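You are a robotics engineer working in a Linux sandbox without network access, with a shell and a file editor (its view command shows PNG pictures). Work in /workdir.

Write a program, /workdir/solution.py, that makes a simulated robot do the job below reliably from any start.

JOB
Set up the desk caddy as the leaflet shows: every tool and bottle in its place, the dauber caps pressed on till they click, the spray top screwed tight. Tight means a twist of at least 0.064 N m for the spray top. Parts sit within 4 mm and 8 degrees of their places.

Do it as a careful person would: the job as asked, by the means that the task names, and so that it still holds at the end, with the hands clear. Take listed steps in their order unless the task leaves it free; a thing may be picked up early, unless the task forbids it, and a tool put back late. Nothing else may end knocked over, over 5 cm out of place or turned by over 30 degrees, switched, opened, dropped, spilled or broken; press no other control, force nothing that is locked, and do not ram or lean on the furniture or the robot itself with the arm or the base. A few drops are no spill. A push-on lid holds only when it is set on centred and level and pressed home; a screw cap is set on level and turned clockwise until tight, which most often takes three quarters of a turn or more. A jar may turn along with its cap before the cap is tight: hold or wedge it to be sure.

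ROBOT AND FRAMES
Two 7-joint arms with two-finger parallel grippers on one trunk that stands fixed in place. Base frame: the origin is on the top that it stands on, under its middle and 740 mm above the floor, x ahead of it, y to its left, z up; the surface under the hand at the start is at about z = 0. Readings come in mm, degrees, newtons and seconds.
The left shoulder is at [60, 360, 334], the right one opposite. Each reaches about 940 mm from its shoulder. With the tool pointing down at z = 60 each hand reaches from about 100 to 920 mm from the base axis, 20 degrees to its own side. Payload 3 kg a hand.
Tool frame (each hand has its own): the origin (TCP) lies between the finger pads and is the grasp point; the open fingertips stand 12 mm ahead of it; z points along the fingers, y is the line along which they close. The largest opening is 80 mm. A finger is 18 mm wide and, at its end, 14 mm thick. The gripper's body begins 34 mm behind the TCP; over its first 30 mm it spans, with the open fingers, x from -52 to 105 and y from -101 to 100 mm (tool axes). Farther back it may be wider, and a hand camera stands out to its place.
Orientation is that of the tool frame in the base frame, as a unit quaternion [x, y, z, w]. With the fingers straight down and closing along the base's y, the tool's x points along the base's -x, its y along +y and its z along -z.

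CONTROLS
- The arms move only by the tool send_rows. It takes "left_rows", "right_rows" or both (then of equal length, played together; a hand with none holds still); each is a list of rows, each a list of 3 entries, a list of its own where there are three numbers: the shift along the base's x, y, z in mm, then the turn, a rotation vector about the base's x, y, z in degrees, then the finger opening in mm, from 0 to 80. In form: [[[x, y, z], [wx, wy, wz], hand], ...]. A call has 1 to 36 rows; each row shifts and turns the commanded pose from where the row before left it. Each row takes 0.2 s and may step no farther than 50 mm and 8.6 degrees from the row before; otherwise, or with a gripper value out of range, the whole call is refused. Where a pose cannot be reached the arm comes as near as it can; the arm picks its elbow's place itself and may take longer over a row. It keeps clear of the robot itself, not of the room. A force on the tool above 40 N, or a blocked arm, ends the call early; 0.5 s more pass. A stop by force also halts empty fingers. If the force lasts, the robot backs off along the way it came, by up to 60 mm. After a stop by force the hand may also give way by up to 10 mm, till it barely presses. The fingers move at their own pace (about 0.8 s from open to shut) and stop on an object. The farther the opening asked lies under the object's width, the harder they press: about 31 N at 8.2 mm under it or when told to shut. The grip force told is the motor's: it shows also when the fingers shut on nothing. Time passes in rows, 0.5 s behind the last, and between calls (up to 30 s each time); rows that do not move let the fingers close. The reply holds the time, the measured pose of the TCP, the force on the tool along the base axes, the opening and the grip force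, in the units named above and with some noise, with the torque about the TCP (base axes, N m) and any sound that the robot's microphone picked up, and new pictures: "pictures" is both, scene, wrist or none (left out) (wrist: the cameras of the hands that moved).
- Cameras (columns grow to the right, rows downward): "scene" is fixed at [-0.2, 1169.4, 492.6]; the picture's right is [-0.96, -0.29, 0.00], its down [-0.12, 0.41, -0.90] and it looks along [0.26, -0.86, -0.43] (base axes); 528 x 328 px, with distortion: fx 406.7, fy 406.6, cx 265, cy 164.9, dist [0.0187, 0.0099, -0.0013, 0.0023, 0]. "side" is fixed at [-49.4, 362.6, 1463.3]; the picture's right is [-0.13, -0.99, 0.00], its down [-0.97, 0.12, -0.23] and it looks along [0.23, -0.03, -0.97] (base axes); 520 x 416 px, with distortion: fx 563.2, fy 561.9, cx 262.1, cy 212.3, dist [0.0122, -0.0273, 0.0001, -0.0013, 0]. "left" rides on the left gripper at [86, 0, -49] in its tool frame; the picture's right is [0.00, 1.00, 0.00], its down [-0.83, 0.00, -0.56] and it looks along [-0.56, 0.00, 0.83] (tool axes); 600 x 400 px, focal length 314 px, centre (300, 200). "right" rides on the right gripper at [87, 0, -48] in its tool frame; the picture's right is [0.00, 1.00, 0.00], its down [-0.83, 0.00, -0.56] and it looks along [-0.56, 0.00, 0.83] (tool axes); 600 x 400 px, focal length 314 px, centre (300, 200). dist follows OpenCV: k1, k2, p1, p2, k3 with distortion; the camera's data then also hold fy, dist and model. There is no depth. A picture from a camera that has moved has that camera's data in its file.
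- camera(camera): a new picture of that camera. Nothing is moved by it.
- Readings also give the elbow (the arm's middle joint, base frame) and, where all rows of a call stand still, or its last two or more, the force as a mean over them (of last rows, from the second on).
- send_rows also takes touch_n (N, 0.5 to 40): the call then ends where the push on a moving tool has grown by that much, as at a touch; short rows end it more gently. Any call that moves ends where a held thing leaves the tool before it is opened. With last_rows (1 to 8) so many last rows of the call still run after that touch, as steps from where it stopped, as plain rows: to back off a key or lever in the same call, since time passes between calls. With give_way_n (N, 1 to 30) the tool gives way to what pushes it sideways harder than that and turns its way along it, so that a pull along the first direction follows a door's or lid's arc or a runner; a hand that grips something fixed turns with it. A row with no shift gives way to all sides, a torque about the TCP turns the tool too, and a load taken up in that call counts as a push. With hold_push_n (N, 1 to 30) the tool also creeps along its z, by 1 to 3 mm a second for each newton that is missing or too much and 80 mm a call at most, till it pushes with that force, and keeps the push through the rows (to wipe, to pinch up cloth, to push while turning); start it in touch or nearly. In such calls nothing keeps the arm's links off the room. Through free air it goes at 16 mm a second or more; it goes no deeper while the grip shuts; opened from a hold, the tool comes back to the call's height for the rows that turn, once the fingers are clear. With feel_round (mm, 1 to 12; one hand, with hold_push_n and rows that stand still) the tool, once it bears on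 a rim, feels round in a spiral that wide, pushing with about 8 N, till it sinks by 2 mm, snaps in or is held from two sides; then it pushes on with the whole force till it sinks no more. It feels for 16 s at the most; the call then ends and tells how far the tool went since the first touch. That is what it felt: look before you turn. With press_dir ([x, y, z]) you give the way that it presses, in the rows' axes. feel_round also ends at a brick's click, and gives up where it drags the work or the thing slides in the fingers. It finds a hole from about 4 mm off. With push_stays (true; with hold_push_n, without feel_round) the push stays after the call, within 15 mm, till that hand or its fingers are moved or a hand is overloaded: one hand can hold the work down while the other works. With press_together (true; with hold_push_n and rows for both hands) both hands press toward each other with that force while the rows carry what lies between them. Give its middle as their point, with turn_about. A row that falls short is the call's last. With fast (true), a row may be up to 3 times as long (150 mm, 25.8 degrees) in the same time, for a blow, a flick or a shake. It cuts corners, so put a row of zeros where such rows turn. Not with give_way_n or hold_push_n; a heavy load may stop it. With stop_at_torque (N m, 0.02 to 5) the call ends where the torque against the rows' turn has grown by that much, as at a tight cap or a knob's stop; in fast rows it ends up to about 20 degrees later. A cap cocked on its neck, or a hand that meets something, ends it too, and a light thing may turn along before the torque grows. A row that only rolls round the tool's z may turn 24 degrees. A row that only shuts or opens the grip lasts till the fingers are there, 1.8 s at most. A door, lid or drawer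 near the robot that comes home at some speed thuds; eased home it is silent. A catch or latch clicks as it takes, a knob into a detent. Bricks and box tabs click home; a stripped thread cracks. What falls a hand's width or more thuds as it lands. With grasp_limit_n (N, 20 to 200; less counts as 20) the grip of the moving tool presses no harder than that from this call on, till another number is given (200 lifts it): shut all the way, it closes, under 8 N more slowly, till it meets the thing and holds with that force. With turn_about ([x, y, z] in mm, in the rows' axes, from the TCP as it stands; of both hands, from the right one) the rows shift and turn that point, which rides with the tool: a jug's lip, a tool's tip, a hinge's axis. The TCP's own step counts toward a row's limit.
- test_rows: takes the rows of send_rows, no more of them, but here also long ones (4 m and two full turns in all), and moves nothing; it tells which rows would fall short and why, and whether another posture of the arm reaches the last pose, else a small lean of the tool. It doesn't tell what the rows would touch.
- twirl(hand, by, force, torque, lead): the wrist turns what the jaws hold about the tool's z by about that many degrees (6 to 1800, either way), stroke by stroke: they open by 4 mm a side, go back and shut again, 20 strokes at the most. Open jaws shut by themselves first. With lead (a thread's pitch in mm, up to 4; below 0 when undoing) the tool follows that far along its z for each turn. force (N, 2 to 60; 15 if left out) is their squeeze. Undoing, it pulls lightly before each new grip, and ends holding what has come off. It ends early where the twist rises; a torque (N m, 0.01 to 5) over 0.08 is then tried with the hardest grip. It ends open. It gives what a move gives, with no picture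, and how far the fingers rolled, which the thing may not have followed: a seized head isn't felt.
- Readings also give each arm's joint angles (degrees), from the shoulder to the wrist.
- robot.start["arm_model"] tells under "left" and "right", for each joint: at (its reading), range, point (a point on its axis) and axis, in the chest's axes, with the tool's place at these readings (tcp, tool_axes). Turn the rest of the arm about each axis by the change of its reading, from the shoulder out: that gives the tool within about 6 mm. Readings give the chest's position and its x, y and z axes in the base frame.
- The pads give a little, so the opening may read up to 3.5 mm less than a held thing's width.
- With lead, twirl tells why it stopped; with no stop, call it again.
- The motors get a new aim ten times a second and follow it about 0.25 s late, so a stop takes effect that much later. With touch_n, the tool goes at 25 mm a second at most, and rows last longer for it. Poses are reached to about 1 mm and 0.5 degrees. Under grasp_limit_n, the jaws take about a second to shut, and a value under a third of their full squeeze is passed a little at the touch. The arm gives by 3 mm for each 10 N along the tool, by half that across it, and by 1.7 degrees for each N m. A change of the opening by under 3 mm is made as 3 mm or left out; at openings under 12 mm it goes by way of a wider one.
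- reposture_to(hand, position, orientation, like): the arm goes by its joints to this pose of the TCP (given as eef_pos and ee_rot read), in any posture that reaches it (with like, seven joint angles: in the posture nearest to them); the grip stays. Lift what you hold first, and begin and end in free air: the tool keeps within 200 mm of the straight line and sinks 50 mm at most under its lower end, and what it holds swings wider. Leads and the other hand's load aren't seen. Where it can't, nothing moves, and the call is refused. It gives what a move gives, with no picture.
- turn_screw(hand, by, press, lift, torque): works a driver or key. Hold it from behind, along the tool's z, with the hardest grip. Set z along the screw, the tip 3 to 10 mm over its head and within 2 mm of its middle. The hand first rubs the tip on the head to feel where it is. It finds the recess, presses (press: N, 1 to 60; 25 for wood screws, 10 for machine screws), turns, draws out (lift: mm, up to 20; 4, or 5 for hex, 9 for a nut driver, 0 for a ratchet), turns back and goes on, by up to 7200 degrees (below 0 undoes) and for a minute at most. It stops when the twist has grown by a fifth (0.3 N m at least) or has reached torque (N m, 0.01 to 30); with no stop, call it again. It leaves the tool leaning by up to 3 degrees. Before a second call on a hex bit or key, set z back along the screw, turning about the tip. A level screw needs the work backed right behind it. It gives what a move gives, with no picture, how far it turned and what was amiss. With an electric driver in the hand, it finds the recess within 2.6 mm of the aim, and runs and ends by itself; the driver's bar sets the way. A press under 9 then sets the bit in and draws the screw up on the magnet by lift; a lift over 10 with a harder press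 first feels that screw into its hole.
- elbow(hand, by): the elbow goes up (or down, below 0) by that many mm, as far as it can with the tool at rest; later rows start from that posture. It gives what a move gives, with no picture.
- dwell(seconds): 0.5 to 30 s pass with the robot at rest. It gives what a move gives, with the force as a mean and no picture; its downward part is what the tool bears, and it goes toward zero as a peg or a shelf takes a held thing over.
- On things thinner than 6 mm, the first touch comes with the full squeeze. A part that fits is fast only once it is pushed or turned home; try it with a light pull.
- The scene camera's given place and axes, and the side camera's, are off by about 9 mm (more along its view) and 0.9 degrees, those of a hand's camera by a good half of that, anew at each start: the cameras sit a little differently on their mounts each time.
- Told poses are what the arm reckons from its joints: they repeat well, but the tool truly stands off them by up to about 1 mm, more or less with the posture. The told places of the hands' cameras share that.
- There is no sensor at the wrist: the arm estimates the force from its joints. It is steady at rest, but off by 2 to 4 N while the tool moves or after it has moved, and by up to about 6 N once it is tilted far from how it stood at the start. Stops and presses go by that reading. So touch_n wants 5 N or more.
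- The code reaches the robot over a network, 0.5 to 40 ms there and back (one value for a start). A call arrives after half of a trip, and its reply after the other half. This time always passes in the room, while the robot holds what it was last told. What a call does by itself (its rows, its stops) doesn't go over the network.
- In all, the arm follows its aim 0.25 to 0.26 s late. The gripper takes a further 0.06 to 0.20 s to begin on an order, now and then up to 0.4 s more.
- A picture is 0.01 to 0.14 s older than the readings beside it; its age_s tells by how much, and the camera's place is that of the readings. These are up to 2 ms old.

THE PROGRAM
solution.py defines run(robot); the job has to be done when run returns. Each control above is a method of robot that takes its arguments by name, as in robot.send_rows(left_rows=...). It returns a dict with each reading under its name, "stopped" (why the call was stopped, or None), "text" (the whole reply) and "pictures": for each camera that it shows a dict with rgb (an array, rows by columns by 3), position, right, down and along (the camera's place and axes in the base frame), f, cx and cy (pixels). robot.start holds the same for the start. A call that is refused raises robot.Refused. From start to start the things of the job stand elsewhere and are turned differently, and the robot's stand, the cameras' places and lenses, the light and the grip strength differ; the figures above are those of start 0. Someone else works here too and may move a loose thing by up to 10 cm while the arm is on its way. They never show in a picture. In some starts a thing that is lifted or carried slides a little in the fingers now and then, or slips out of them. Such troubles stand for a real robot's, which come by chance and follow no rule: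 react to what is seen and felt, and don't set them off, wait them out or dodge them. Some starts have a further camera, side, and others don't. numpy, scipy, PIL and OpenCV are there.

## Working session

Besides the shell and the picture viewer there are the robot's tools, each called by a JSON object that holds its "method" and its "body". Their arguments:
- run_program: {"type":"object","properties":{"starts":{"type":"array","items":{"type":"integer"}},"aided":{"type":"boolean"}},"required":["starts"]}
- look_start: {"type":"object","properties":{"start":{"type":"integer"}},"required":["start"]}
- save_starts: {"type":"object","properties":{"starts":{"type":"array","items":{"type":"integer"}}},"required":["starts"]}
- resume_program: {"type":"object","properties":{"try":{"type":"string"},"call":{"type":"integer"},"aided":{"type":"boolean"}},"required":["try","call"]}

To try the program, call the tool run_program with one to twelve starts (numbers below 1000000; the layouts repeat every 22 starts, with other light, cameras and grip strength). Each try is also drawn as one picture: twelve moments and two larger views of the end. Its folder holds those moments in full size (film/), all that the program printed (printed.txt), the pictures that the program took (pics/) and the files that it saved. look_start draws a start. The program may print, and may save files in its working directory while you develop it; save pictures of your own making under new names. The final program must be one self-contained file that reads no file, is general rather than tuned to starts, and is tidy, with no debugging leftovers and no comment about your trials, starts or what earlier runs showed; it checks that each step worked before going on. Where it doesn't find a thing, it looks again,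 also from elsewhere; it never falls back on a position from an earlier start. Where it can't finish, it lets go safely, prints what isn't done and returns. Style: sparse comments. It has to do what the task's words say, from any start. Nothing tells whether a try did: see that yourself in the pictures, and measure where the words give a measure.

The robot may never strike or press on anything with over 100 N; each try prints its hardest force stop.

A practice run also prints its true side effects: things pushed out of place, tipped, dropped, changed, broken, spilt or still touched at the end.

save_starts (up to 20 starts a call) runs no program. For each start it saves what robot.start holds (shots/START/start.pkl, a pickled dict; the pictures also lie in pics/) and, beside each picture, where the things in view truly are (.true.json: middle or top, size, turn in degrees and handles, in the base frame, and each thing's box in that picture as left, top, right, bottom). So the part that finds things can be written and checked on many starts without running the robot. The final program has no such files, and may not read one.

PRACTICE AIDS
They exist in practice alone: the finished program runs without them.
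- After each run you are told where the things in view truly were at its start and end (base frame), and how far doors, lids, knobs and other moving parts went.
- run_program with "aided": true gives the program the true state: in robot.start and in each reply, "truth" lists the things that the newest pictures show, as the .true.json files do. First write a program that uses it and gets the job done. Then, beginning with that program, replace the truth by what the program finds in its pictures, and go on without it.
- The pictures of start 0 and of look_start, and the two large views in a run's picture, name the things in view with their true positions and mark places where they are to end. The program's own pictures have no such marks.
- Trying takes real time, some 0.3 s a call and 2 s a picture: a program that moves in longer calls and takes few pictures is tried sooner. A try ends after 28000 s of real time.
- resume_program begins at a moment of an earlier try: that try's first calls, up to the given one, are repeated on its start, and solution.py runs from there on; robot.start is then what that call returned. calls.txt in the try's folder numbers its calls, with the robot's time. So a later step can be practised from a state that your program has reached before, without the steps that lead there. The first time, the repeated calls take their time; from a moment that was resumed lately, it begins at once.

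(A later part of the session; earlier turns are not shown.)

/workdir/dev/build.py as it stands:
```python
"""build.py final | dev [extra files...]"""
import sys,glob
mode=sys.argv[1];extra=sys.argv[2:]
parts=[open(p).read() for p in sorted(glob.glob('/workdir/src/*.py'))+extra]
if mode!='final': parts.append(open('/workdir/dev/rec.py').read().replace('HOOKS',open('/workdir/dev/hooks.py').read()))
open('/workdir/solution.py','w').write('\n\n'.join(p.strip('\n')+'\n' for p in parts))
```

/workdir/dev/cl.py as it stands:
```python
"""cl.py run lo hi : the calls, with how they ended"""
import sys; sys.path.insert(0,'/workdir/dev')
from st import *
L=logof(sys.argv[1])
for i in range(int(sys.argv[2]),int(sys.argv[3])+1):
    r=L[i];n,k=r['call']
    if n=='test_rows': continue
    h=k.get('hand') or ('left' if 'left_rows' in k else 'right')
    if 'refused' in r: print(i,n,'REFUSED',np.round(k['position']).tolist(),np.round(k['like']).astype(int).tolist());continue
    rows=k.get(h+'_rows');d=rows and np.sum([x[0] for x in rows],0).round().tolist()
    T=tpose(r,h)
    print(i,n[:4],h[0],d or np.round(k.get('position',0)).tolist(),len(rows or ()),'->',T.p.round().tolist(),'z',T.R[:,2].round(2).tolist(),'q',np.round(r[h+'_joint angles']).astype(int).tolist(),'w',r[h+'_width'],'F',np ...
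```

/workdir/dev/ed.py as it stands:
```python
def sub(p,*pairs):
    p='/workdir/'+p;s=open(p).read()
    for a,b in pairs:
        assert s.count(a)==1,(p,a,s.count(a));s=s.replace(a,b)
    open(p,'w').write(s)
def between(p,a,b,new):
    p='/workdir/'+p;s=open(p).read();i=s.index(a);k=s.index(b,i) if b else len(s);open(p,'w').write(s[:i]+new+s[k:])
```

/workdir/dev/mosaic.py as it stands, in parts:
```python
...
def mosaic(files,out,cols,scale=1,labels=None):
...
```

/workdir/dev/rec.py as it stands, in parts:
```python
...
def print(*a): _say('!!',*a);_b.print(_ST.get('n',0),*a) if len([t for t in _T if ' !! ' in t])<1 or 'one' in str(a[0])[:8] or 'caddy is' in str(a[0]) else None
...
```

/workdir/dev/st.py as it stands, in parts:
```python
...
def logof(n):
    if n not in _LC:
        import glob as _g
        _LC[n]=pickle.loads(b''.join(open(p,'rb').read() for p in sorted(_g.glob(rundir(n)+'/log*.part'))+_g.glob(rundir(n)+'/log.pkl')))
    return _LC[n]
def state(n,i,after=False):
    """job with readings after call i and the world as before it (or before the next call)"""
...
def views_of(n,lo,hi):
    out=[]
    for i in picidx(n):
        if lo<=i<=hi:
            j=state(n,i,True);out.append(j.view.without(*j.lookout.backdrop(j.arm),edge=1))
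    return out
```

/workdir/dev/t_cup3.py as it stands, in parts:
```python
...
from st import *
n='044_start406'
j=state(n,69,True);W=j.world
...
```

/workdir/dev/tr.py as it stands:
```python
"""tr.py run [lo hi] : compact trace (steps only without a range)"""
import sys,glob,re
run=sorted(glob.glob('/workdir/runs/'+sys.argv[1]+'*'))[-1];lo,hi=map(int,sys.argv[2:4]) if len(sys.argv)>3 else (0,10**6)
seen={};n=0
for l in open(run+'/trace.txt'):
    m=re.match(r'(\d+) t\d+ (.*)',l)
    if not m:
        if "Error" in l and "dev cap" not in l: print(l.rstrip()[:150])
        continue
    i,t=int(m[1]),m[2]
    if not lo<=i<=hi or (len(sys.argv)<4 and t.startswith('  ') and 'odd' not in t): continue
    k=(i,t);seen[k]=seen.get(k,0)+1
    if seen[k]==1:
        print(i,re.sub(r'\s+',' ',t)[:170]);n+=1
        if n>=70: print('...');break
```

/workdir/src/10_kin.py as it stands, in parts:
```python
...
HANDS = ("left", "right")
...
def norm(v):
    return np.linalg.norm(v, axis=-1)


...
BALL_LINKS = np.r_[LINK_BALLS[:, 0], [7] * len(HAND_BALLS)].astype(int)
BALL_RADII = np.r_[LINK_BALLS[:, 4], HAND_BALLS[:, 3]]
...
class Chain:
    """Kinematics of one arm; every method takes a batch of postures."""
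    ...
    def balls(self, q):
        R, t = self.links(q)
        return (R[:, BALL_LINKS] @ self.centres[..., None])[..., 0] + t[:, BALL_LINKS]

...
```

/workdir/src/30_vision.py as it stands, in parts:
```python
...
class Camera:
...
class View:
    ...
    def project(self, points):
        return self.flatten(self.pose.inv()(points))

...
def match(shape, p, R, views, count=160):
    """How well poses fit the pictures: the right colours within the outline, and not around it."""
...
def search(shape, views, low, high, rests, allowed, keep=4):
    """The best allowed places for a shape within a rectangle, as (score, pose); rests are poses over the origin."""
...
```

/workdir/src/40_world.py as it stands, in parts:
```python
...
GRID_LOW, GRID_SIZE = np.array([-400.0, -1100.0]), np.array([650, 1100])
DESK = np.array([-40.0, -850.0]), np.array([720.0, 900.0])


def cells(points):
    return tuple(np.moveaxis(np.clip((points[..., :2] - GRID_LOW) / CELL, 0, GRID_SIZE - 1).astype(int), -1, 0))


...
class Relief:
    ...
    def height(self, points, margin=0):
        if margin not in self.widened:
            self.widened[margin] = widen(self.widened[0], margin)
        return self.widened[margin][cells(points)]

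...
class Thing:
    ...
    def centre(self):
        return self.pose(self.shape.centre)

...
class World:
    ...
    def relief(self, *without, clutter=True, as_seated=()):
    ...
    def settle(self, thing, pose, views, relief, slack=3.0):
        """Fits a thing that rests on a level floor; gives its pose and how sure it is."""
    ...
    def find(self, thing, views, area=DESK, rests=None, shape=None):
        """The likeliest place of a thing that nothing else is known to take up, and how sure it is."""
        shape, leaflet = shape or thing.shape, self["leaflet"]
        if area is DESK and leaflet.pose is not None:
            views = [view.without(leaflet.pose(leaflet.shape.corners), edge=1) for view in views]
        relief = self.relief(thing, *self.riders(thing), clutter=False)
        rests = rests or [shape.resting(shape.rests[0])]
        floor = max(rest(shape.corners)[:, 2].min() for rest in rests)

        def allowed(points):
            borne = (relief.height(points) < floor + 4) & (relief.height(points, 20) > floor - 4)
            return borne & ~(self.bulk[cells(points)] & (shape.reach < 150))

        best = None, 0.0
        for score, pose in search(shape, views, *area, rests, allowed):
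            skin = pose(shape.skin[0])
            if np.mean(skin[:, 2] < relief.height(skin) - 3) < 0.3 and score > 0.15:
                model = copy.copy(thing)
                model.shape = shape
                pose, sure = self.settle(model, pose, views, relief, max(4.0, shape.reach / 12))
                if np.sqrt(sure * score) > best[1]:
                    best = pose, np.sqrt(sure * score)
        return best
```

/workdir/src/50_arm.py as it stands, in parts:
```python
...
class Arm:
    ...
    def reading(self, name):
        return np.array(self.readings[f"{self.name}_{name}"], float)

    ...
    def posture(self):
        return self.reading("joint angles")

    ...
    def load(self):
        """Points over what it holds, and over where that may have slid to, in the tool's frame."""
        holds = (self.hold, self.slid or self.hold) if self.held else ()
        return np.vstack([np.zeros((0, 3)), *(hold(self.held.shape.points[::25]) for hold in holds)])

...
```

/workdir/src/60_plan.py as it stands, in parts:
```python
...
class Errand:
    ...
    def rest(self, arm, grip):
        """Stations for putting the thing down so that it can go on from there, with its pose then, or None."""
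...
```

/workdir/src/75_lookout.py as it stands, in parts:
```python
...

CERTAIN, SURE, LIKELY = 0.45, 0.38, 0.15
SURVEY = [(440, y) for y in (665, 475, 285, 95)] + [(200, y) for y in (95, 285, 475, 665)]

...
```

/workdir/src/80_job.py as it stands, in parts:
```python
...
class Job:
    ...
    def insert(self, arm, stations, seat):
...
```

```bash
cd /workdir && python - <<'E'
import sys; sys.path.insert(0,'dev')
from ed import *
sub('src/40_world.py',
("""        def allowed(points):
            borne = (relief.height(points) < floor + 4) & (relief.height(points, 20) > floor - 4)
            return borne & ~(self.bulk[cells(points)] & (shape.reach < 150))

        best = None, 0.0
        for score, pose in search(shape, views, *area, rests, allowed):
            skin = pose(shape.skin[0])
            if np.mean(skin[:, 2] < relief.height(skin) - 3) < 0.3 and score > 0.15:
                model = copy.copy(thing)
                model.shape = shape
                pose, sure = self.settle(model, pose, views, relief, max(4.0, shape.reach / 12))
                if np.sqrt(sure * score) > best[1]:
                    best = pose, np.sqrt(sure * score)
        return best
""","""        girth = 0 if floor > 2 else max(0, int(shape.size.min() / 2) - 8)
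        best, tried = (None, 0.0), []

        def allowed(points):
            borne = (relief.height(points, girth) < floor + 4) & (relief.height(points, 20) > floor - 4)
            untried = np.all([norm((points - place)[:, :2]) > 30 for place in tried], 0)
            return borne & untried & ~(self.bulk[cells(points)] & (shape.reach < 150))

        for _ in range(3 if area is DESK and floor < 2 else 1):
            for score, pose in search(shape, views, *area, rests, allowed) if best[1] < SURE else ():
                skin = pose(shape.skin[0])
                tried.append(pose(shape.centre))
                if np.mean(skin[:, 2] < relief.height(skin) - 3) < 0.3 and score > 0.15:
                    model = copy.copy(thing)
                    model.shape = shape
                    pose, sure = self.settle(model, pose, views, relief, max(4.0, shape.reach / 12))
                    if np.sqrt(sure * score) > best[1]:
                        best = pose, np.sqrt(sure * score)
        return best
"""),
("""        floor = max(rest(shape.corners)[:, 2].min() for rest in rests)

        girth""","""        floor = max(rest(shape.corners)[:, 2].min() for rest in rests)
        girth"""),
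("""DESK = np.array([-40.0, -850.0]), np.array([720.0, 900.0])
""","""DESK = np.array([-40.0, -850.0]), np.array([720.0, 900.0])
CERTAIN, SURE, LIKELY = 0.45, 0.38, 0.15
"""))
sub('src/75_lookout.py',("CERTAIN, SURE, LIKELY = 0.45, 0.38, 0.15\n",""))
E
cat dev/v.py | head -30; python dev/build.py dev; cat > dev/t_cup2.py <<'E'
import sys; sys.path.insert(0,'/workdir/dev')
from st import *
import time
n='044_start406'
j=state(n,69,True);W=j.world
V=views_of(n,0,69)
for k in range(3):
    t=time.time();p,s=W.find(W['cup'],V);print(p and p.p,s,time.time()-t)
E
python dev/t_cup2.py
```

```text
import sys,glob,time; sys.path.insert(0,'/workdir/dev')
from lg import *
np.set_printoptions(suppress=True,precision=1,linewidth=200)
for _f in sorted(glob.glob('/workdir/src/[1-9]*.py')): exec(compile(open(_f).read(),_f,'exec'))
def tpose(r,h): return Pose(r[h+'_eef_pos'],Rotation.from_quat(r[h+'_ee_rot']).as_matrix())
def fing(r,h):
    T=tpose(r,h);w=r[h+'_width']/2
    return [T([(x*a,s*(w+y),z) for x in(-1,1) for a,y,z in((9,0,12),(9,14,12),(9,0,-6),(11,20,-6),(12,4,-30),(15,60,-34))]) for s in(-1,1)]
def views_of(L,cams=None):
    cams=cams or {h:Camera() for h in HANDS}
    V=[]
    for i,h,r in shots(L):
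        v=View(r['pictures'][h],cams[h],fing(r,h) if h+'_width' in r else ());v.i,v.h,v.r=i,h,r;V.append(v)
    return V,cams
def draw(v,items,scale=2,box=None):
    im=cv2.resize(v.rgb[...,::-1],None,fx=scale,fy=scale,interpolation=cv2.INTER_CUBIC);U=[]
    for s,p in items:
        P,n,_,_=outline(s,p,v);uv=(v.project(P)[0]+.5)*scale;U.append(uv)
        for a in uv.astype(int): im[max(a[1],0):a[1]+1+(scale>3),max(a[0],0):a[0]+1+(scale>3)]=(0,255,255)
    if box:
        U=np.vstack(U)
        if len(U)<3: return None
        c=(U.min(0)+U.max(0))/2;im=cv2.getRectSubPix(im,(box,box),(float(int(c[0]))+.5,float(int(c[1]))+.5))
    return im
import os
def calibrated(run,redo=False):
    L=load(run);V,cams=views_of(L);f=run+'/cal.pkl';s=SHAPES['caddy']
    if os.path.exists(f) and not redo:
        d=pickle.load(open(f,'rb'))
        for h in HANDS: cams[h].error=Pose(*d[h])
[402.5 352.9  -0. ] 0.3793392352579514 9.15023946762085
[402.5 352.8  -0. ] 0.38419296458842206 4.077184677124023
[402.5 352.7   0. ] 0.39372043140089535 4.0943334102630615
```

```bash
cd /workdir && for a in "397 205 250" "399 168 200" "402 215 250"; do set -- $a; echo == $1; python dev/tr.py 044_start$1 $2 $3 | cut -c1-140 | grep -v "travel" | head -32; done
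```

```text
== 397
210  sight first cap [-2.8 -0.5 0. ] 0.0 0.85
212  feel False left [ 0.2 0.7 -0.7] F[-1. -1. 1.]
214  hold [-0.1 0.2 0.3] [-0.1 -0. -0. ] like 0.94 own w 31.6 
214 insert first cap left s17 b30 y75 c3.8
217  hold [0.8 0.1 0.5] [-0. -0. -0.] like 0.94 own w 31.6 
217  sight caddy [-0.2 0.9 0. ] 0.2 0.93
217  aim [ -1.2 3.2 -38.2] [ 0.1 -0.2 0. ] True
219  hold [0.8 0.1 0.7] [-0.1 -0.1 -0. ] like 0.93 own w 31.6 
219  sight caddy [0.2 0.2 0. ] 0.0 0.90
219  aim [ 1.2 0.2 -25.2] [ 0. 0.3 -0. ] True
220  feel False left [-0.2 0.3 0.2] F[ 1. 0. -3.]
221  feel True left [ 0.1 0.1 13.1] F[ 0. 0. -2.]
223  feel True left [ 0.2 -0.1 12.1] F[ 0. 1. -1.]
224 !! first cap: it won't go in
224 insert first cap left s16 b30 y75 c3.8
227  hold [0.4 0.1 0.8] [-0. -0. -0.] like 0.96 own w 31.6 
227  sight caddy [-0. -0. 0.] -0.0 0.92
227  aim [ -0.2 -1.1 -38.1] [-0.1 0.2 -0. ] True
228  feel False left [0.3 0.5 0.1] F[ 3. 0. -2.]
229  feel True left [ 0.1 0.6 12.6] F[ 3. 0. -2.]
231  odd {'heard': 'snap'}
231  feel True left [0.2 0.3 4.8] F[ 1. -2. -2.]
233  sight first cap [-1.1 2. 0. ] -0.0 0.84
233 seek first cap
239  sight first cap [ 0.2 -0.6 0. ] 0.0 0.91
239  seek [346.3 293.7 71.5] y-91.2 t0
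239 take second cap right s14 b0 y0 c3.8 at [239.9 81.5 0. ] y-0.0 t0
== 399
170  sight first cap [0.7 0. 0. ] -0.0 0.93
172  feel False left [0.1 0.4 0.5] F[2. 1. 0.]
174  hold [ 0. -0.1 0.1] [ 0. -0.1 0. ] like 0.97 own w 31.6 
174 insert first cap right s14 b0 y-225 c3.0
177  hold [ 0.1 -0. 0.4] [ 0. -0. -0.] like 0.95 own w 31.6 
177  sight caddy [ 1.2 -0.5 0. ] -0.1 0.83
177  aim [ 2.4 -0.5 -38.2] [ 0.1 0.2 -0. ] True
178  feel False left [0.4 0.1 0.1] F[1. 1. 2.]
179  feel True left [ 0.4 0.4 12.5] F[-1. 1. 2.]
181  feel True left [-0.6 2.4 11.7] F[1. 0. 3.]
182 !! first cap: it won't go in
182 insert first cap right s14 b0 y-225 c3.0
185  hold [ 0.2 -0.1 0.6] [0. 0. 0.] like 0.95 own w 31.6 
185  sight caddy [ 0.1 -0.2 0. ] 0.0 0.84
185  aim [ 1.4 -0.7 -37.2] [-0.1 0.1 0. ] True
186  feel False left [-0.2 0.6 0.1] F[-0. 2. 1.]
187  feel True left [-0.2 0.7 11.9] F[2. 0. 2.]
189  feel True left [0.4 0.7 5.4] F[1. 0. 4.]
191  sight first cap [ 1.3 -0.7 0. ] 0.0 0.90
191 seek first cap
197  sight first cap [-0.2 0.8 0. ] 0.0 0.93
197  seek [366.5 123.9 71.5] y-94.9 t0
197 press first cap
== 402
219  sight third cap [-0.2 2. 0. ] -0.0 0.84
221  feel False left [-0.1 -0.4 0.2] F[-0. 1. -1.]
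223  hold [0.2 0.1 0.7] [-0. -0.1 0. ] like 0.97 own w 30.8 
223 insert third cap left s13 b0 y-90 c4.5
226  hold [0.1 0. 0.7] [ 0. -0.2 -0. ] like 0.98 own w 30.8 
226  sight caddy [ 1.4 -0.4 0. ] -0.1 0.83
226  aim [ 0.1 -0.8 -38. ] [-0.2 -0.3 0. ] True
227  feel False left [ 0.2 -0. -0.5] F[1. 0. 0.]
228  feel True left [ 0.1 -0.4 12.8] F[ 0. 1. -0.]
230  feel True left [ 0.4 -0.1 12.8] F[0. 0. 2.]
231 !! third cap: it won't go in
231 insert third cap left s13 b0 y-90 c4.4
234  hold [0.1 0.1 0.2] [-0. -0.1 0. ] like 0.98 own w 30.8 
234  sight caddy [0.2 0. 0. ] 0.1 0.75
234  aim [ 0. 0.4 -38.3] [0.2 0.2 0. ] True
235  feel False left [-0.2 0.2 -0.9] F[-1. 1. 0.]
236  feel True left [-0.1 -0.4 12.1] F[ 1. 1. -1.]
237  odd {'heard': 'snap'}
238  feel True left [ 0.1 -0.2 4.7] F[-0. 2. 2.]
240  sight third cap [0.7 1.8 0. ] 0.0 0.92
240 seek third cap
246  sight third cap [ 0.5 -1.9 0. ] -0.0 0.63
246  seek [322.8 105.4 71.5] y-104.2 t0
246 take spritz bottle right s80 b0 y0 c1.7 at [555.4 -20.4 0. ] y0.0 t0
```

```bash
cd /workdir && sed -n '/^WELLS/,$p' src/20_shapes.py | cut -c1-190; python - <<'E'
import glob,re
for d in sorted(glob.glob('runs/04[34]_start*')):
    out=[];cur=None
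    for l in open(d+'/trace.txt'):
        m=re.match(r'(\d+) t\d+ (.*)',l)
        if not m: continue
        t=m[2]
        if not t.startswith(' '):
            if cur is not None and 'won' in t: cur.append('X')
            cur=None
            if re.match(r'insert \w+ cap',t): cur=[m[1]+t.split()[3][0]+t.split()[5]];out.append(cur)
        elif cur is not None:
            f=re.match(r'\s+feel True \w+ +\[ *(\S+) +(\S+) +(\S+?) *\]',t)
            if f: cur.append(f'{float(f[3])-5:.0f}')
            if 'snap' in t: cur.append('s')
    print(d[-3:],' | '.join(' '.join(c) for c in out))
E
```

```text
WELLS = {"black dauber": (16, 42, 17.9), "teal dauber": (66, 42, 17.9), "pink dauber": (116, 42, 17.9),
         "spritz bottle": (16, -40, 17.9), "mister": (66, -40, 11.9), "scrubber": (116, -40, 16.4),
         "dome brush": (-108, -43, 20), "cup": (-91, 36, 30)}
SLOTS = {"divider": (-20, 0, 1.7, 55.4), "ruler": (-52, -60, 11.4, 1.8), "creaser": (-52, -24, 9.3, 2.8)}
CUP_HOLES = {"glue pen": (7.55, -13.05, 6.4), "detail brush": (-15.05, 0, 5.6), "mop brush": (7.55, 13.05, 7.1)}
HANDLE = Shape(*(rod(a, b, 3.6, "rose") for a, b in pairwise(
    [(-28, 0, 67), (-43, 0, 67), (-49, 0, 61), (-49, 0, 44), (-43, 0, 38), (-28, 0, 37)])))

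SHAPES = {
    "caddy": Shape(block(145.9, 77.9, 0, 29.7, "blue", corner=8),
                   *(well(*w) for w in WELLS.values()), *(slot(*s) for s in SLOTS.values()), order=1),
    "leaflet": Shape(Part([(210, 0, "any"), (210, 300, "any")], 1), rests=(-30,), order=1, yaws=(-135, -45)),
    "pedestal": Shape(Part([(72, 0, "white"), (70, 100, "white"), (60, 145, "white"), (62, 400, "white")]),
                      block(80, 94, 0, 22, "white", -75), block(75, 72, 0, 100, "white", -75)),
    "keep-out": Shape(Part([(95, 0, "any"), (95, 135, "any"), (78, 165, "any")])),
    "mast": Shape(Part([(50, 0, "black"), (50, 50, "black"), (40, 50, "black"), (40, 90, "black")]),
                  block(68, 27, 88, 107, "black", 3), rod((-20, 0, 100), (-190, 0, 800), 24, "black")),
    "holder": Shape(block(68.5, 19.5, 0, 20, "wood", corner=4), order=2),
    "rack": Shape(*(block(108, 5, 0, 14, "wood", y=y) for y in (-45, 45)),
                  *(block(5, 45, 0, 6, "wood", x=x) for x in (-93, 93)),
                  *(block(2, 6, 14, 20, "wood", x + dx, y) for x in (-88, 0, 90) for dx in (-12, 12) for y in (-45, 45)),
                  order=2),
    "divider": Shape(Part([(54.8, 0, "card"), (54.8, 25, "card"), (69, 25, "card"), (72, 27, "card"), (72, 70, "card"),
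                           (69, 77, "card"), (62, 80, "card")], 1.5, rim="ply"), rests=(0, 90), order=2),
    "black dauber": dauber_shape("black"),
    "teal dauber": dauber_shape("teal"),
    "pink dauber": dauber_shape("pink"),
    "cap": Shape(Part([(16, 0, "frost"), (16.1, 17.6, "white"), (14.2, 19, "white")]), rests=(0, 90)),
    "spritz bottle": Shape(Part([(14.8, 0, "navy"), (16.8, 2, "navy"), (16.8, 54, "navy"), (15.2, 60.8, "navy"),
                                 (7.2, 67, "navy"), (7.1, 78.7, "navy")]), rests=(0, 90)),
    "mister": Shape(Part([(9.3, 0, "glaze"), (11, 2, "glaze"), (11, 8, "lilac"), (11, 56, "glaze"), (11, 61, "lilac"),
                          (11, 79, "lilac"), (8.3, 82, "lilac")]), rests=(0, 90)),
    "scrubber": Shape(Part([(13.8, 0, "pale"), (15.6, 2, "pale"), (15.6, 43, "red"), (17, 52, "red"), (15, 59, "red"),
                            (8, 62, "red")]), rests=(0, 90)),
    "spray top": Shape(Part([(11.2, 0, "black"), (11.2, 14.6, "black"), (9.5, 16, "black"), (7.3, 16, "black"),
                             (6.7, 33, "black"), (5.5, 34, "black")]), rests=(105, 0)),
    "dome brush": Shape(Part([(17.8, 0, "straw"), (18, 23, "steel"), (22.3, 23, "steel"), (26.1, 29, "steel"),
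                              (25.3, 40, "steel"), (22.8, 46, "steel"), (17, 52, "steel"), (9, 56, "steel"),
                              (2, 57, "steel")]), rests=(0, 72)),
    "cup": Shape(Part([(26, 0, "rose"), (28.5, 3, "rose"), (29.3, 7.5, "glaze"), (29.4, 26.7, "rose"),
                       (28.7, 70, "rose"), (27.5, 78.3, "rose")]),
                 hole(0, 0, [(25.7, 70, "white"), (25.8, 70, "rose"), (25.8, 78.2, "rose")]),
                 *(hole(x, y, [(r, 6, "bore"), (r, 70, "white")]) for x, y, r in CUP_HOLES.values()),
                 *HANDLE.parts, rests=(0, 90, -90), order=1),
    "glue pen": Shape(Part([(3, 0, "mint"), (5.6, 3, "mint"), (5.6, 86, "white"), (5.6, 120, "white"),
                            (4, 122, "white")]), rests=(90,)),
    "detail brush": Shape(Part([(3, 0, "denim"), (4.8, 3, "denim"), (4.6, 110, "chrome"), (3.5, 130, "hair"),
                                (1, 145, "hair")]), rests=(90,)),
    "mop brush": Shape(Part([(4, 0, "black"), (6, 3, "black"), (6, 112.7, "chrome"), (6.5, 130, "hair"), (11.5, 150, "hair"),
                             (8, 164, "hair")]), rests=(90,)),
    "ruler": Shape(Part([(9, 0, "cream"), (11, 2, "cream"), (11, 148, "cream"), (9, 150, "cream")], 1.5),
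                   rests=(-90,), order=2),
    "creaser": Shape(Part([(7, 0, "ivory"), (9, 2, "ivory"), (9, 100, "ivory"), (6, 116, "ivory"), (1, 130, "ivory")], 2.5),
                     rests=(-90,), order=2),
}

# How things lie on their stands before the job.
STANDS = {
    "rack": {name: Pose((x, -65, z), rx(-90)) for name, x, z in (
        ("mop brush", 91, 20), ("ruler", 46, 15.5), ("glue pen", 1, 19.6), ("creaser", -42, 16.5),
        ("detail brush", -87, 18.8))},
    "holder": {"divider": Pose((0, 0, 4))},
}
LOADED = {stand: Shape(*SHAPES[stand].parts, *(part.placed(pose) for name, pose in load.items()
                                               for part in SHAPES[name].parts), order=1, grain=6)
          for stand, load in STANDS.items()}

# Where everything belongs, in the leaflet's order, and how deep it goes in there.
Seat = namedtuple("Seat", "host place depth")
DAUBERS = ("black dauber", "teal dauber", "pink dauber")
CAPS = ("first cap", "second cap", "third cap")
CAP_OVER = Pose(UP * SHAPES["cap"].height, rx(180))


def in_caddy(*names):
    return {name: Seat("caddy", flat_pose(*{**WELLS, **SLOTS}[name][:2], FLOOR, 90 * (name == "divider")), 24)
            for name in names}


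SEATS = {
    **in_caddy("divider", *DAUBERS),
    **{cap: Seat(dauber, Pose((0, 0, 65.5)), 13) for cap, dauber in zip(CAPS, DAUBERS)},
    **in_caddy("spritz bottle", "mister", "scrubber"),
    "spray top": Seat("spritz bottle", Pose((0, 0, 73.5)), 6),
    **in_caddy("dome brush", "cup"),
    **{name: Seat("cup", Pose((x, y, 6)), 72) for name, (x, y, _) in CUP_HOLES.items()},
    **in_caddy("creaser", "ruler"),
}
HOLDER_SEAT = Seat("holder", STANDS["holder"]["divider"], 16)
376 175rb0 7 1 | 204rb0 6 s -0 | 230lb0 7 6 X | 238lb0 1
378 227rb-0 1 | 252rb8 7 s -1 | 275lb0 7 s -1
382 256lb0 7 s -1 | 272lb15 7 s -0 | 301rb-15 7 s -0
383 149lb15 0 | 172lb0 6 6 X | 180lb-0 0 | 209lb15 1
384 152lb30 0 | 189rb-15 6 5 X | 197rb-15 7 s | 220rb15 6 s
385 145lb0 7 1 | 172lb-30 6 s -1 | 188lb0 6 s -0
386 188rb-22 6 s -1 | 214lb-0 7 s -1 | 231lb0 7 0
387 138lb-0 7 s -0 | 154lb-0 0 | 185lb15
389 169lb-0 7 s -1 | 195rb-30 -0 | 232lb0 7 1
391 170rb0 7 1 | 200rb0 6 0 | 229rb-15 0
392 181rb0 6 | 212rb0 0 | 240rb-30 7 5 X | 248rb-30 8 1
393 195lb30 0 | 231rb-30 6 s -1 | 251rb-0 0
396 204rb0 | 271rb-0 0 | 308lb30 0 | 330lb-30 6 -1
397 214lb30 8 7 X | 224lb30 8 s -0 | 255rb0 7 1 | 285rb-0 6 s -1
399 174rb0 8 7 X | 182rb0 7 0 | 216rb0 7 1 | 259lb0 8 s 0
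400 243rb0 1 | 268rb-15 7 1 | 304lb0 7 s -1
401 163rb-0 6 s -1 | 187lb0 0 | 212lb-0 7 0
402 156rb-15 7 0 | 185rb15 0 | 223lb0 8 8 X | 231lb0 7 s -0
403 195lb0 7 0 | 235rb0 6 -0 | 291rb-22 7 6 X | 306rb-22 -1
406 179lb30 0 | 211rb-15 6 0 | 242rb15 7 s -1
410 277rb0 7 6 X | 290rb0 2 | 335rb30 8 7 X | 348rb30 1 | 388rb0 1
412 216lb15 s -0 | 231lb30 0 | 271rb0 7 6 X | 285rb0 7 0
416 162lb0 7 -0 | 198rb0 8 s -0 | 226lb0 7 1
417 159lb-30 7 -0 | 196rb30 0 | 247rb15 6 -1
```

```bash
cd /workdir && python - <<'E'
import sys; sys.path.insert(0,'/workdir/dev')
from st import *
L=logof('044_start399')
print({k:v for k,v in L[833].items() if k not in('world','pictures','call','truth') and not k.startswith('right')})
E
python dev/cl.py 044_start399 826 838 | cut -c1-260; grep -il "leant" runs/0[34]*/trace.txt runs/0[34]*/printed.txt; cat src/10_kin.py | sed -n '/^LINK_BALLS/,$p'
```

```text
{'stopped': 'stopped in row 6 (left hand): the arm was blocked (forearm on something outside); the commanded pose is now the measured one', 'text': "clock: 1371.0\nleft_eef_pos: [371.4, 438.3, 20.7]\nleft_ee_rot: [0.782, 0.608, 0.109, -0.08]\nleft_contact_force: [-0.1, 0.5, -0.3]\nleft_wrist_torque: [-0.09, -0.05, -0.12]\nleft_width: 32.0\nleft_finger_force: 0.1\nleft_joint angles: [8.4, 24.6, 2.0, 160.5, 68.7, -17.6, -162.1]\nleft_elbow: [264.0, 327.0, 586.9]\nright_eef_pos: [202.9, -754.7, 379.4]\nright_ee_rot: [0.576, 0.818, 0.0, 0.0]\nright_contact_force: [1.1, 1.3, 1.0]\nright_wrist_torque: [-0.18, -0.03, -0.23]\nright_width: 28.1\nright_finger_force: 0.1\nright_joint angles: [-68.3, -24.3, -1.7, 136.6, -0.7, 67.7, 0.8]\nright_elbow: [37.0, -309.9, 656.0]\nleft joints allow a turn about the tool's z of: [180.0, -300.0]\nthe left forearm leant on something, up to 30 N\nchest position: [-0.1,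 0.0, 334.1]\nchest axes: [[1.0, 0.0, 0.0], [0.0, 1.0, 0.0], [0.0, 0.0, 1.0]]\nstops so far: 1\nstopped in row 6 (left hand): the arm was blocked (forearm on something outside); the commanded pose is now the measured one", 'clock': 1371.0, 'left_eef_pos': [371.4, 438.3, 20.7], 'left_ee_rot': [0.782, 0.608, 0.109, -0.08], 'left_contact_force': [-0.1, 0.5, -0.3], 'left_wrist_torque': [-0.09, -0.05, -0.12], 'left_width': 32.0, 'left_finger_force': 0.1, 'left_joint angles': [8.4, 24.6, 2.0, 160.5, 68.7, -17.6, -162.1], 'left_elbow': [264.0, 327.0, 586.9], "left joints allow a turn about the tool's z of": [180.0, -300.0], 'the left forearm leant on something, up to 30 N': '', 'chest position': [-0.1, 0.0, 334.1], 'chest axes': [[1.0, 0.0, 0.0], [0.0, 1.0, 0.0], [0.0, 0.0, 1.0]], 'stops so far': 1, 'stopped in row 6 (left hand)': 'the arm was blocked (forearm on something outside); the commanded pose is now the measured one'}
826 repo l [488.0, 455.0, 181.0] 0 -> [488.0, 455.0, 181.0] z [0.2, -0.18, -0.96] q [-5, -6, -8, 153, 27, 26, -121] w 80.1 F [1, 0, 0] 
827 repo l [460.0, 418.0, 90.0] 0 -> [459.0, 418.0, 90.0] z [0.2, -0.08, -0.98] q [7, 8, -8, 156, 55, 7, -148] w 80.1 F [2, 0, 0] 
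828 repo l [366.0, 438.0, 37.0] 0 -> [366.0, 438.0, 38.0] z [0.07, 0.25, -0.97] q [26, 21, -13, 161, 77, -10, -169] w 80.1 F [0, 2, -1] 
830 send l [-0.0, 0.0, -0.0] 1 -> [366.0, 438.0, 36.0] z [0.07, 0.25, -0.97] q [26, 22, -14, 161, 77, -10, -168] w 32.0 F [1, -1, 2] 
831 send l [0, 0, 0] 2 -> [366.0, 438.0, 36.0] z [0.07, 0.25, -0.97] q [26, 22, -14, 161, 77, -10, -168] w 32.0 F [1, -1, 2] 
833 send l [3.0, -1.0, -20.0] 6 -> [371.0, 438.0, 21.0] z [0.07, 0.26, -0.96] q [8, 25, 2, 160, 69, -18, -162] w 32.0 F [0, 0, 0] stopped in row 6 (left hand): the arm was blocked (forearm on something outside); the commanded pose is now th
834 send l [0.0, 0.0, 20.0] 3 -> [371.0, 438.0, 41.0] z [0.07, 0.26, -0.96] q [38, 22, -25, 160, 81, -6, -170] w 32.0 F [0, 2, 0] 
836 send l [0.0, 0.0, 0.0] 1 -> [371.0, 438.0, 40.0] z [0.07, 0.26, -0.96] q [38, 23, -24, 160, 81, -6, -170] w 32.0 F [-1, 2, 0] 
837 repo l [440.0, 430.0, 76.0] 0 -> [441.0, 430.0, 76.0] z [0.21, 0.14, -0.97] q [25, 13, -20, 160, 54, -6, -156] w 32.0 F [0, 0, -1] 
838 repo l [500.0, 439.0, 137.0] 0 -> [500.0, 440.0, 136.0] z [0.35, 0.08, -0.93] q [21, 5, -22, 157, 38, -4, -151] w 32.0 F [-1, 1, 1] 
runs/034_start287/trace.txt
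runs/043_start384/trace.txt
runs/044_start399/trace.txt
LINK_BALLS = np.array([
    (0, 0, 0, -304, 80), (0, -85, 0, -290, 85), (0, 0, 0, -260, 80), (0, 0, 0, -216, 77), (1, 0, 0, -140, 56),
    (1, 0, -35, -70, 54), (1, 0, -68, 0, 65), (2, 0, 68, 0, 65), (2, 0, 35, 70, 62), (2, 0, 0, 140, 60),
    (3, 0, 0, 215, 58), (3, 40, 30, 275, 56), (3, 82, 55, 316, 58), (4, 82, -55, 316, 58),
    (4, 35, -30, 365, 56), (4, 0, 0, 420, 58), (5, 0, 0, 475, 56), (5, 0, 50, 535, 42), (5, 0, 80, 590, 34),
    (5, 0, 85, 645, 36), (5, 0, 78, 700, 52), (6, 0, 0, 700, 54), (6, -50, 0, 690, 48), (6, -88, 0, 680, 48),
    (7, -88, 0, 745, 46), (7, -88, 0, 780, 46)], float)
# centre in the tool's frame, radius
HAND_BALLS = np.array([(0, 0, -10, 28), (0, 70, -70, 40), (0, -70, -70, 40), (0, 25, -70, 40), (0, -25, -70, 40),
                       (90, 0, -66, 28), (50, 0, -80, 24), (-35, 0, -64, 24)], float)
BALL_LINKS = np.r_[LINK_BALLS[:, 0], [7] * len(HAND_BALLS)].astype(int)
BALL_RADII = np.r_[LINK_BALLS[:, 4], HAND_BALLS[:, 3]]
IN_HAND = np.arange(len(BALL_RADII)) >= len(LINK_BALLS)
STRETCHED = 28
# first guesses for a posture: the elbow's swivel and the forearm's roll
SEEDS = [(0, 0), (55, -70), (-55, 70), (55, 140), (-55, -140), (90, 0), (-90, 0), (90, -140), (-90, 140)]


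def apart(a, b):
    """About how many mm the hand goes between two postures."""
    return norm((a - b) * (10, 10, 7, 7, 4, 4, 2))


class Chain:
    """Kinematics of one arm; every method takes a batch of postures."""

    def __init__(self, model, chest):
        point, axis = np.array(model["point"], float), unit(np.array(model["axis"], float))
        tcp = np.array(model["tcp"], float)
        for j, angle in enumerate(model["at"]):
            R, c = turn(axis[j], -angle), point[j].copy()
            point[j:], axis[j:], tcp = (point[j:] - c) @ R.T + c, axis[j:] @ R.T, R @ (tcp - c) + c
        self.point, self.axis, self.tcp = point + chest, np.round(axis), tcp + chest
        self.low, self.high = np.array(model["range"], float).T
        self.low[3] = max(self.low[3], STRETCHED)
        self.shoulder = self.point[0]
        self.centres = np.vstack([LINK_BALLS[:, 1:4] + self.shoulder, HAND_BALLS[:, :3] + self.tcp])

    def links(self, q):
        R, t = [np.tile(np.eye(3), (len(q), 1, 1))], [np.zeros((len(q), 3))]
        for j in range(7):
            pivot = R[-1] @ self.point[j] + t[-1]
            R.append(R[-1] @ turn(self.axis[j], q[:, j]))
            t.append(pivot - R[-1] @ self.point[j])
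        return np.stack(R, 1), np.stack(t, 1)

    def tool(self, q):
        R, t = self.links(q)
        return R[:, 7] @ self.tcp + t[:, 7], R[:, 7]

    def balls(self, q):
        R, t = self.links(q)
        return (R[:, BALL_LINKS] @ self.centres[..., None])[..., 0] + t[:, BALL_LINKS]

    def solve(self, q, p, R, rounds):
        """Least-motion steps to the poses, as the robot's own controller makes them."""
        for _ in range(rounds):
            Rs, ts = self.links(q)
            tcp = Rs[:, 7] @ self.tcp + ts[:, 7]
            axes = np.einsum("nkij,kj->nki", Rs[:, :7], self.axis)
            pivots = np.einsum("nkij,kj->nki", Rs[:, :7], self.point) + ts[:, :7]
            J = np.concatenate([np.cross(axes, tcp[:, None] - pivots) / 1000, axes], 2)
            miss = np.c_[(p - tcp) / 1000, np.radians(rotvec(R @ Rs[:, 7].transpose(0, 2, 1)))]
            gain = np.linalg.solve(J.transpose(0, 2, 1) @ J + 2e-4 * np.eye(6), miss[..., None])
            step = np.degrees(J @ gain)[..., 0]
            q = np.clip(q + step / np.maximum(1, abs(step).max(1) / 20)[:, None], self.low, self.high)
        tcp, axes = self.tool(q)
        return q, (norm(p - tcp) < 1.5) & (norm(rotvec(R @ axes.transpose(0, 2, 1))) < 0.7)

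    def postures(self, p, R):
        """Several postures for each pose, shaped (poses, seeds, 7), and which of them reach it."""
        swivel, flip = np.tile(SEEDS, (len(p), 1)).T
        p, R, sense = np.repeat(p, len(SEEDS), 0), np.repeat(R, len(SEEDS), 0), self.axis[0, 2]
        wrist = p - 150 * R[:, :, 2] - self.shoulder
        bearing = np.degrees(np.arctan2(wrist[:, 1], wrist[:, 0]))
        far, flipped = np.clip((norm(wrist) - 300) / 500, 0, 1), flip != 0
        q = np.c_[sense * bearing - 0.8 * swivel, -15 + 70 * far + 25 * flipped, swivel, 160 - 100 * far - 8 * flipped,
                  flip, (35 + 35 * far) * ~flipped, 0 * far]
        roll = sense * twist(self.tool(q)[1].transpose(0, 2, 1) @ R)
        middle = (self.low[6] + self.high[6]) / 2
        q[:, 6] = middle + wrap(roll - middle)
        q, ok = self.solve(q, p, R, 16)
        return q.reshape(-1, len(SEEDS), 7), ok.reshape(-1, len(SEEDS))

    def slack(self, q):
        """Degrees to the nearest joint's end. The elbow folds less far with the forearm rolled to the side."""
        fold = self.high[3] - 9 * np.exp(-((abs(q[..., 4]) - 110) / 40) ** 2) - q[..., 3]
        return np.minimum(np.minimum(q - self.low, self.high - q).min(-1), fold)
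```

View /workdir/start0/pics/000_side.png

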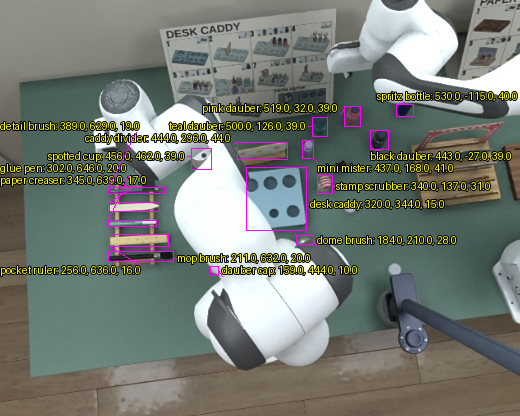

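```bash
cd /workdir && grep -i "leant" runs/034_start287/trace.txt | cut -c1-200 | head -5; cat > dev/t_f3.py <<'E'
import sys; sys.path.insert(0,'/workdir/dev')
from st import *
for n,i in [a.split(':') for a in sys.argv[1:]]:
    i=int(i);j=state(n,i);W=j.world;a=j.arms[0]
    print(n,i,a.posture.round(),a.pose.p.round(),'wall',W.wall, 'elbow',a.reading('elbow'))
    B=a.chain.balls(a.posture[None])[0]
    for k in range(13,26):
        d=[(float(norm(t.pose(t.shape.points)-B[k]).min()-BALL_RADII[k]),t.name) for t in W.things.values() if t.pose is not None]
        d.sort();print(k,BALL_LINKS[k],B[k].round(),BALL_RADII[k],[(round(x),y) for x,y in d[:2]])
    print({t.name:t.centre.round().tolist() for t in W.things.values() if t.pose is not None and t.name in('cup','rack','holder','caddy','leaflet','mop brush','ruler','creaser')})
E
python dev/t_f3.py 044_start399:833
```

```text
1043 t1958   odd {'the left forearm leant on something, up to 9 N': ''}
1044 t1960   odd {'the left forearm leant on something, up to 15 N': ''}
044_start399 833 [   8.   25.    2.  160.   69.  -18. -162.] [371. 438.  21.] wall 707.5553754930838 elbow [264.  327.  586.9]
13 4 [255. 273. 588.] 58.0 [(374, 'mop brush'), (389, 'detail brush')]
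14 4 [301. 289. 534.] 56.0 [(315, 'mop brush'), (330, 'detail brush')]
15 4 [335. 312. 476.] 58.0 [(256, 'mop brush'), (270, 'detail brush')]
16 5 [330. 313. 421.] 56.0 [(208, 'mop brush'), (219, 'detail brush')]
17 5 [283. 339. 365.] 42.0 [(197, 'mop brush'), (202, 'detail brush')]
18 5 [252. 355. 313.] 34.0 [(189, 'detail brush'), (190, 'mop brush')]
19 5 [243. 357. 259.] 36.0 [(161, 'detail brush'), (167, 'mop brush')]
20 5 [244. 354. 203.] 52.0 [(119, 'detail brush'), (121, 'dome brush')]
21 6 [310. 313. 197.] 54.0 [(44, 'detail brush'), (55, 'mop brush')]
22 6 [336. 351. 220.] 48.0 [(78, 'detail brush'), (87, 'mop brush')]
23 6 [355. 379. 239.] 48.0 [(108, 'detail brush'), (115, 'mop brush')]
24 7 [360. 396. 177.] 46.0 [(104, 'detail brush'), (110, 'cup')]
25 7 [362. 405. 143.] 46.0 [(80, 'ruler'), (80, 'rack')]
{'caddy': [326.0, 144.0, 15.0], 'leaflet': [628.0, 57.0, 130.0], 'rack': [414.0, 441.0, 10.0], 'holder': [472.0, 21.0, 10.0], 'cup': [370.0, 232.0, 45.0], 'mop brush': [382.0, 223.0, 94.0], 'creaser': [306.0, 198.0, 71.0], 'ruler': [370.0, 442.0, 16.0]}
```

```bash
cd /workdir && cat > dev/t_f4.py <<'E'
import sys; sys.path.insert(0,'/workdir/dev')
from st import *
S=pickle.load(open('/workdir/shots/%s/start.pkl'%sys.argv[1],'rb'))
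ims=[]
for cam in ('scene','side'):
    if cam not in S['pictures']: continue
    v=View(S['pictures'][cam],Camera());sc=3
    im=cv2.resize(np.ascontiguousarray(v.rgb[...,::-1]),None,fx=sc,fy=sc,interpolation=cv2.INTER_CUBIC)
    for h in HANDS:
        ch=Chain(S['arm_model'][h],np.array(S['chest position']));q=np.array(S[h+'_joint angles'])
        B=ch.balls(q[None])[0];im2=im.copy()
        for k in range(15,26):
            uv,d=v.project(B[k]);cv2.circle(im2,tuple(((uv+.5)*sc).astype(int).tolist()),int(BALL_RADII[k]*v.f/d*sc),(0,0,255) if BALL_LINKS[k]==5 else (0,200,0),1)
        c=(v.project(B[20:22].mean(0))[0]+.5)*sc
        ims.append(cv2.getRectSubPix(im2,(480,480),(float(c[0]),float(c[1]))))
mosaic(ims,'/workdir/view/a.png',2,1,['']*len(ims))
E
python dev/t_f4.py 0
```

```text
(no output)
```

View /workdir/view/a.png

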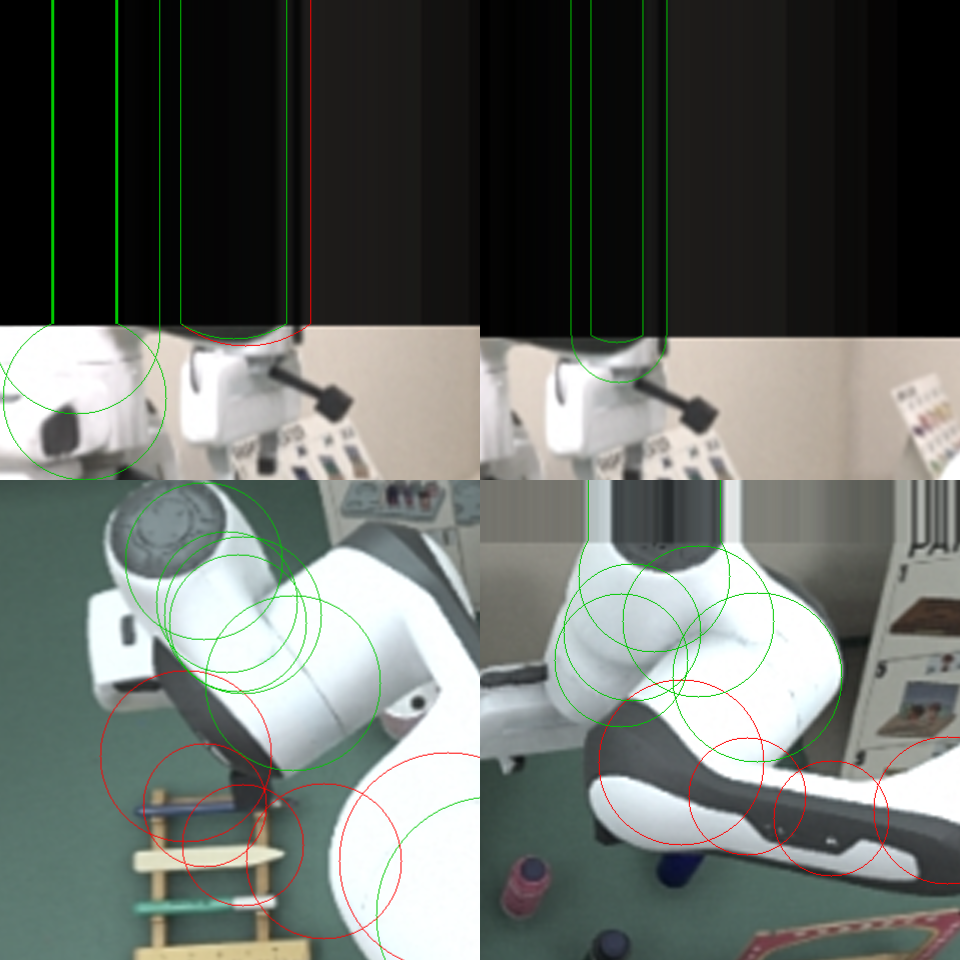

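```bash
cd /workdir && cat > dev/t_f5.py <<'E'
import sys; sys.path.insert(0,'/workdir/dev')
from st import *
ims=[]
for s in sys.argv[1:]:
  S=pickle.load(open('/workdir/shots/%s/start.pkl'%s,'rb'))
  for cam in ('side','scene'):
    if cam not in S['pictures']: continue
    v=View(S['pictures'][cam],Camera());sc=1.5
    im=cv2.resize(np.ascontiguousarray(v.rgb[...,::-1]),None,fx=sc,fy=sc,interpolation=cv2.INTER_CUBIC)
    for h in HANDS:
        ch=Chain(S['arm_model'][h],np.array(S['chest position']));q=np.array(S[h+'_joint angles'])
        if h=='left': ch.centres[:26,1]=2*ch.shoulder[1]-ch.centres[:26,1]
        B=ch.balls(q[None])[0]
        for k in range(4,26):
            uv,d=v.project(B[k]);cv2.circle(im,tuple(((uv+.5)*sc).astype(int).tolist()),int(BALL_RADII[k]*v.f/d*sc),[(0,0,255),(0,200,0),(255,0,0)][BALL_LINKS[k]%3],1)
    ims.append(cv2.copyMakeBorder(im,0,624-im.shape[0],0,792-im.shape[1],0))
  for h in HANDS: print(h,np.round(S['arm_model'][h]['range']).tolist(),Chain(S['arm_model'][h],np.array(S['chest position'])).axis.tolist())
mosaic(ims,'/workdir/view/a.png',2,1,['']*len(ims))
E
python dev/t_f5.py 0
```

```text
left [[-164.0, 164.0], [-99.0, 99.0], [-164.0, 164.0], [6.0, 174.0], [-164.0, 164.0], [-33.0, 179.0], [-209.0, 119.0]] [[0.0, 0.0, -1.0], [0.0, 1.0, 0.0], [0.0, -0.0, -1.0], [0.0, 1.0, 0.0], [0.0, -0.0, -1.0], [0.0, 1.0, 0.0], [0.0, -0.0, -1.0]]
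right [[-164.0, 164.0], [-99.0, 99.0], [-164.0, 164.0], [6.0, 174.0], [-164.0, 164.0], [-33.0, 179.0], [-209.0, 119.0]] [[0.0, 0.0, 1.0], [-0.0, 1.0, -0.0], [-0.0, -0.0, 1.0], [-0.0, 1.0, 0.0], [0.0, -0.0, 1.0], [-0.0, 1.0, -0.0], [0.0, -0.0, 1.0]]
```

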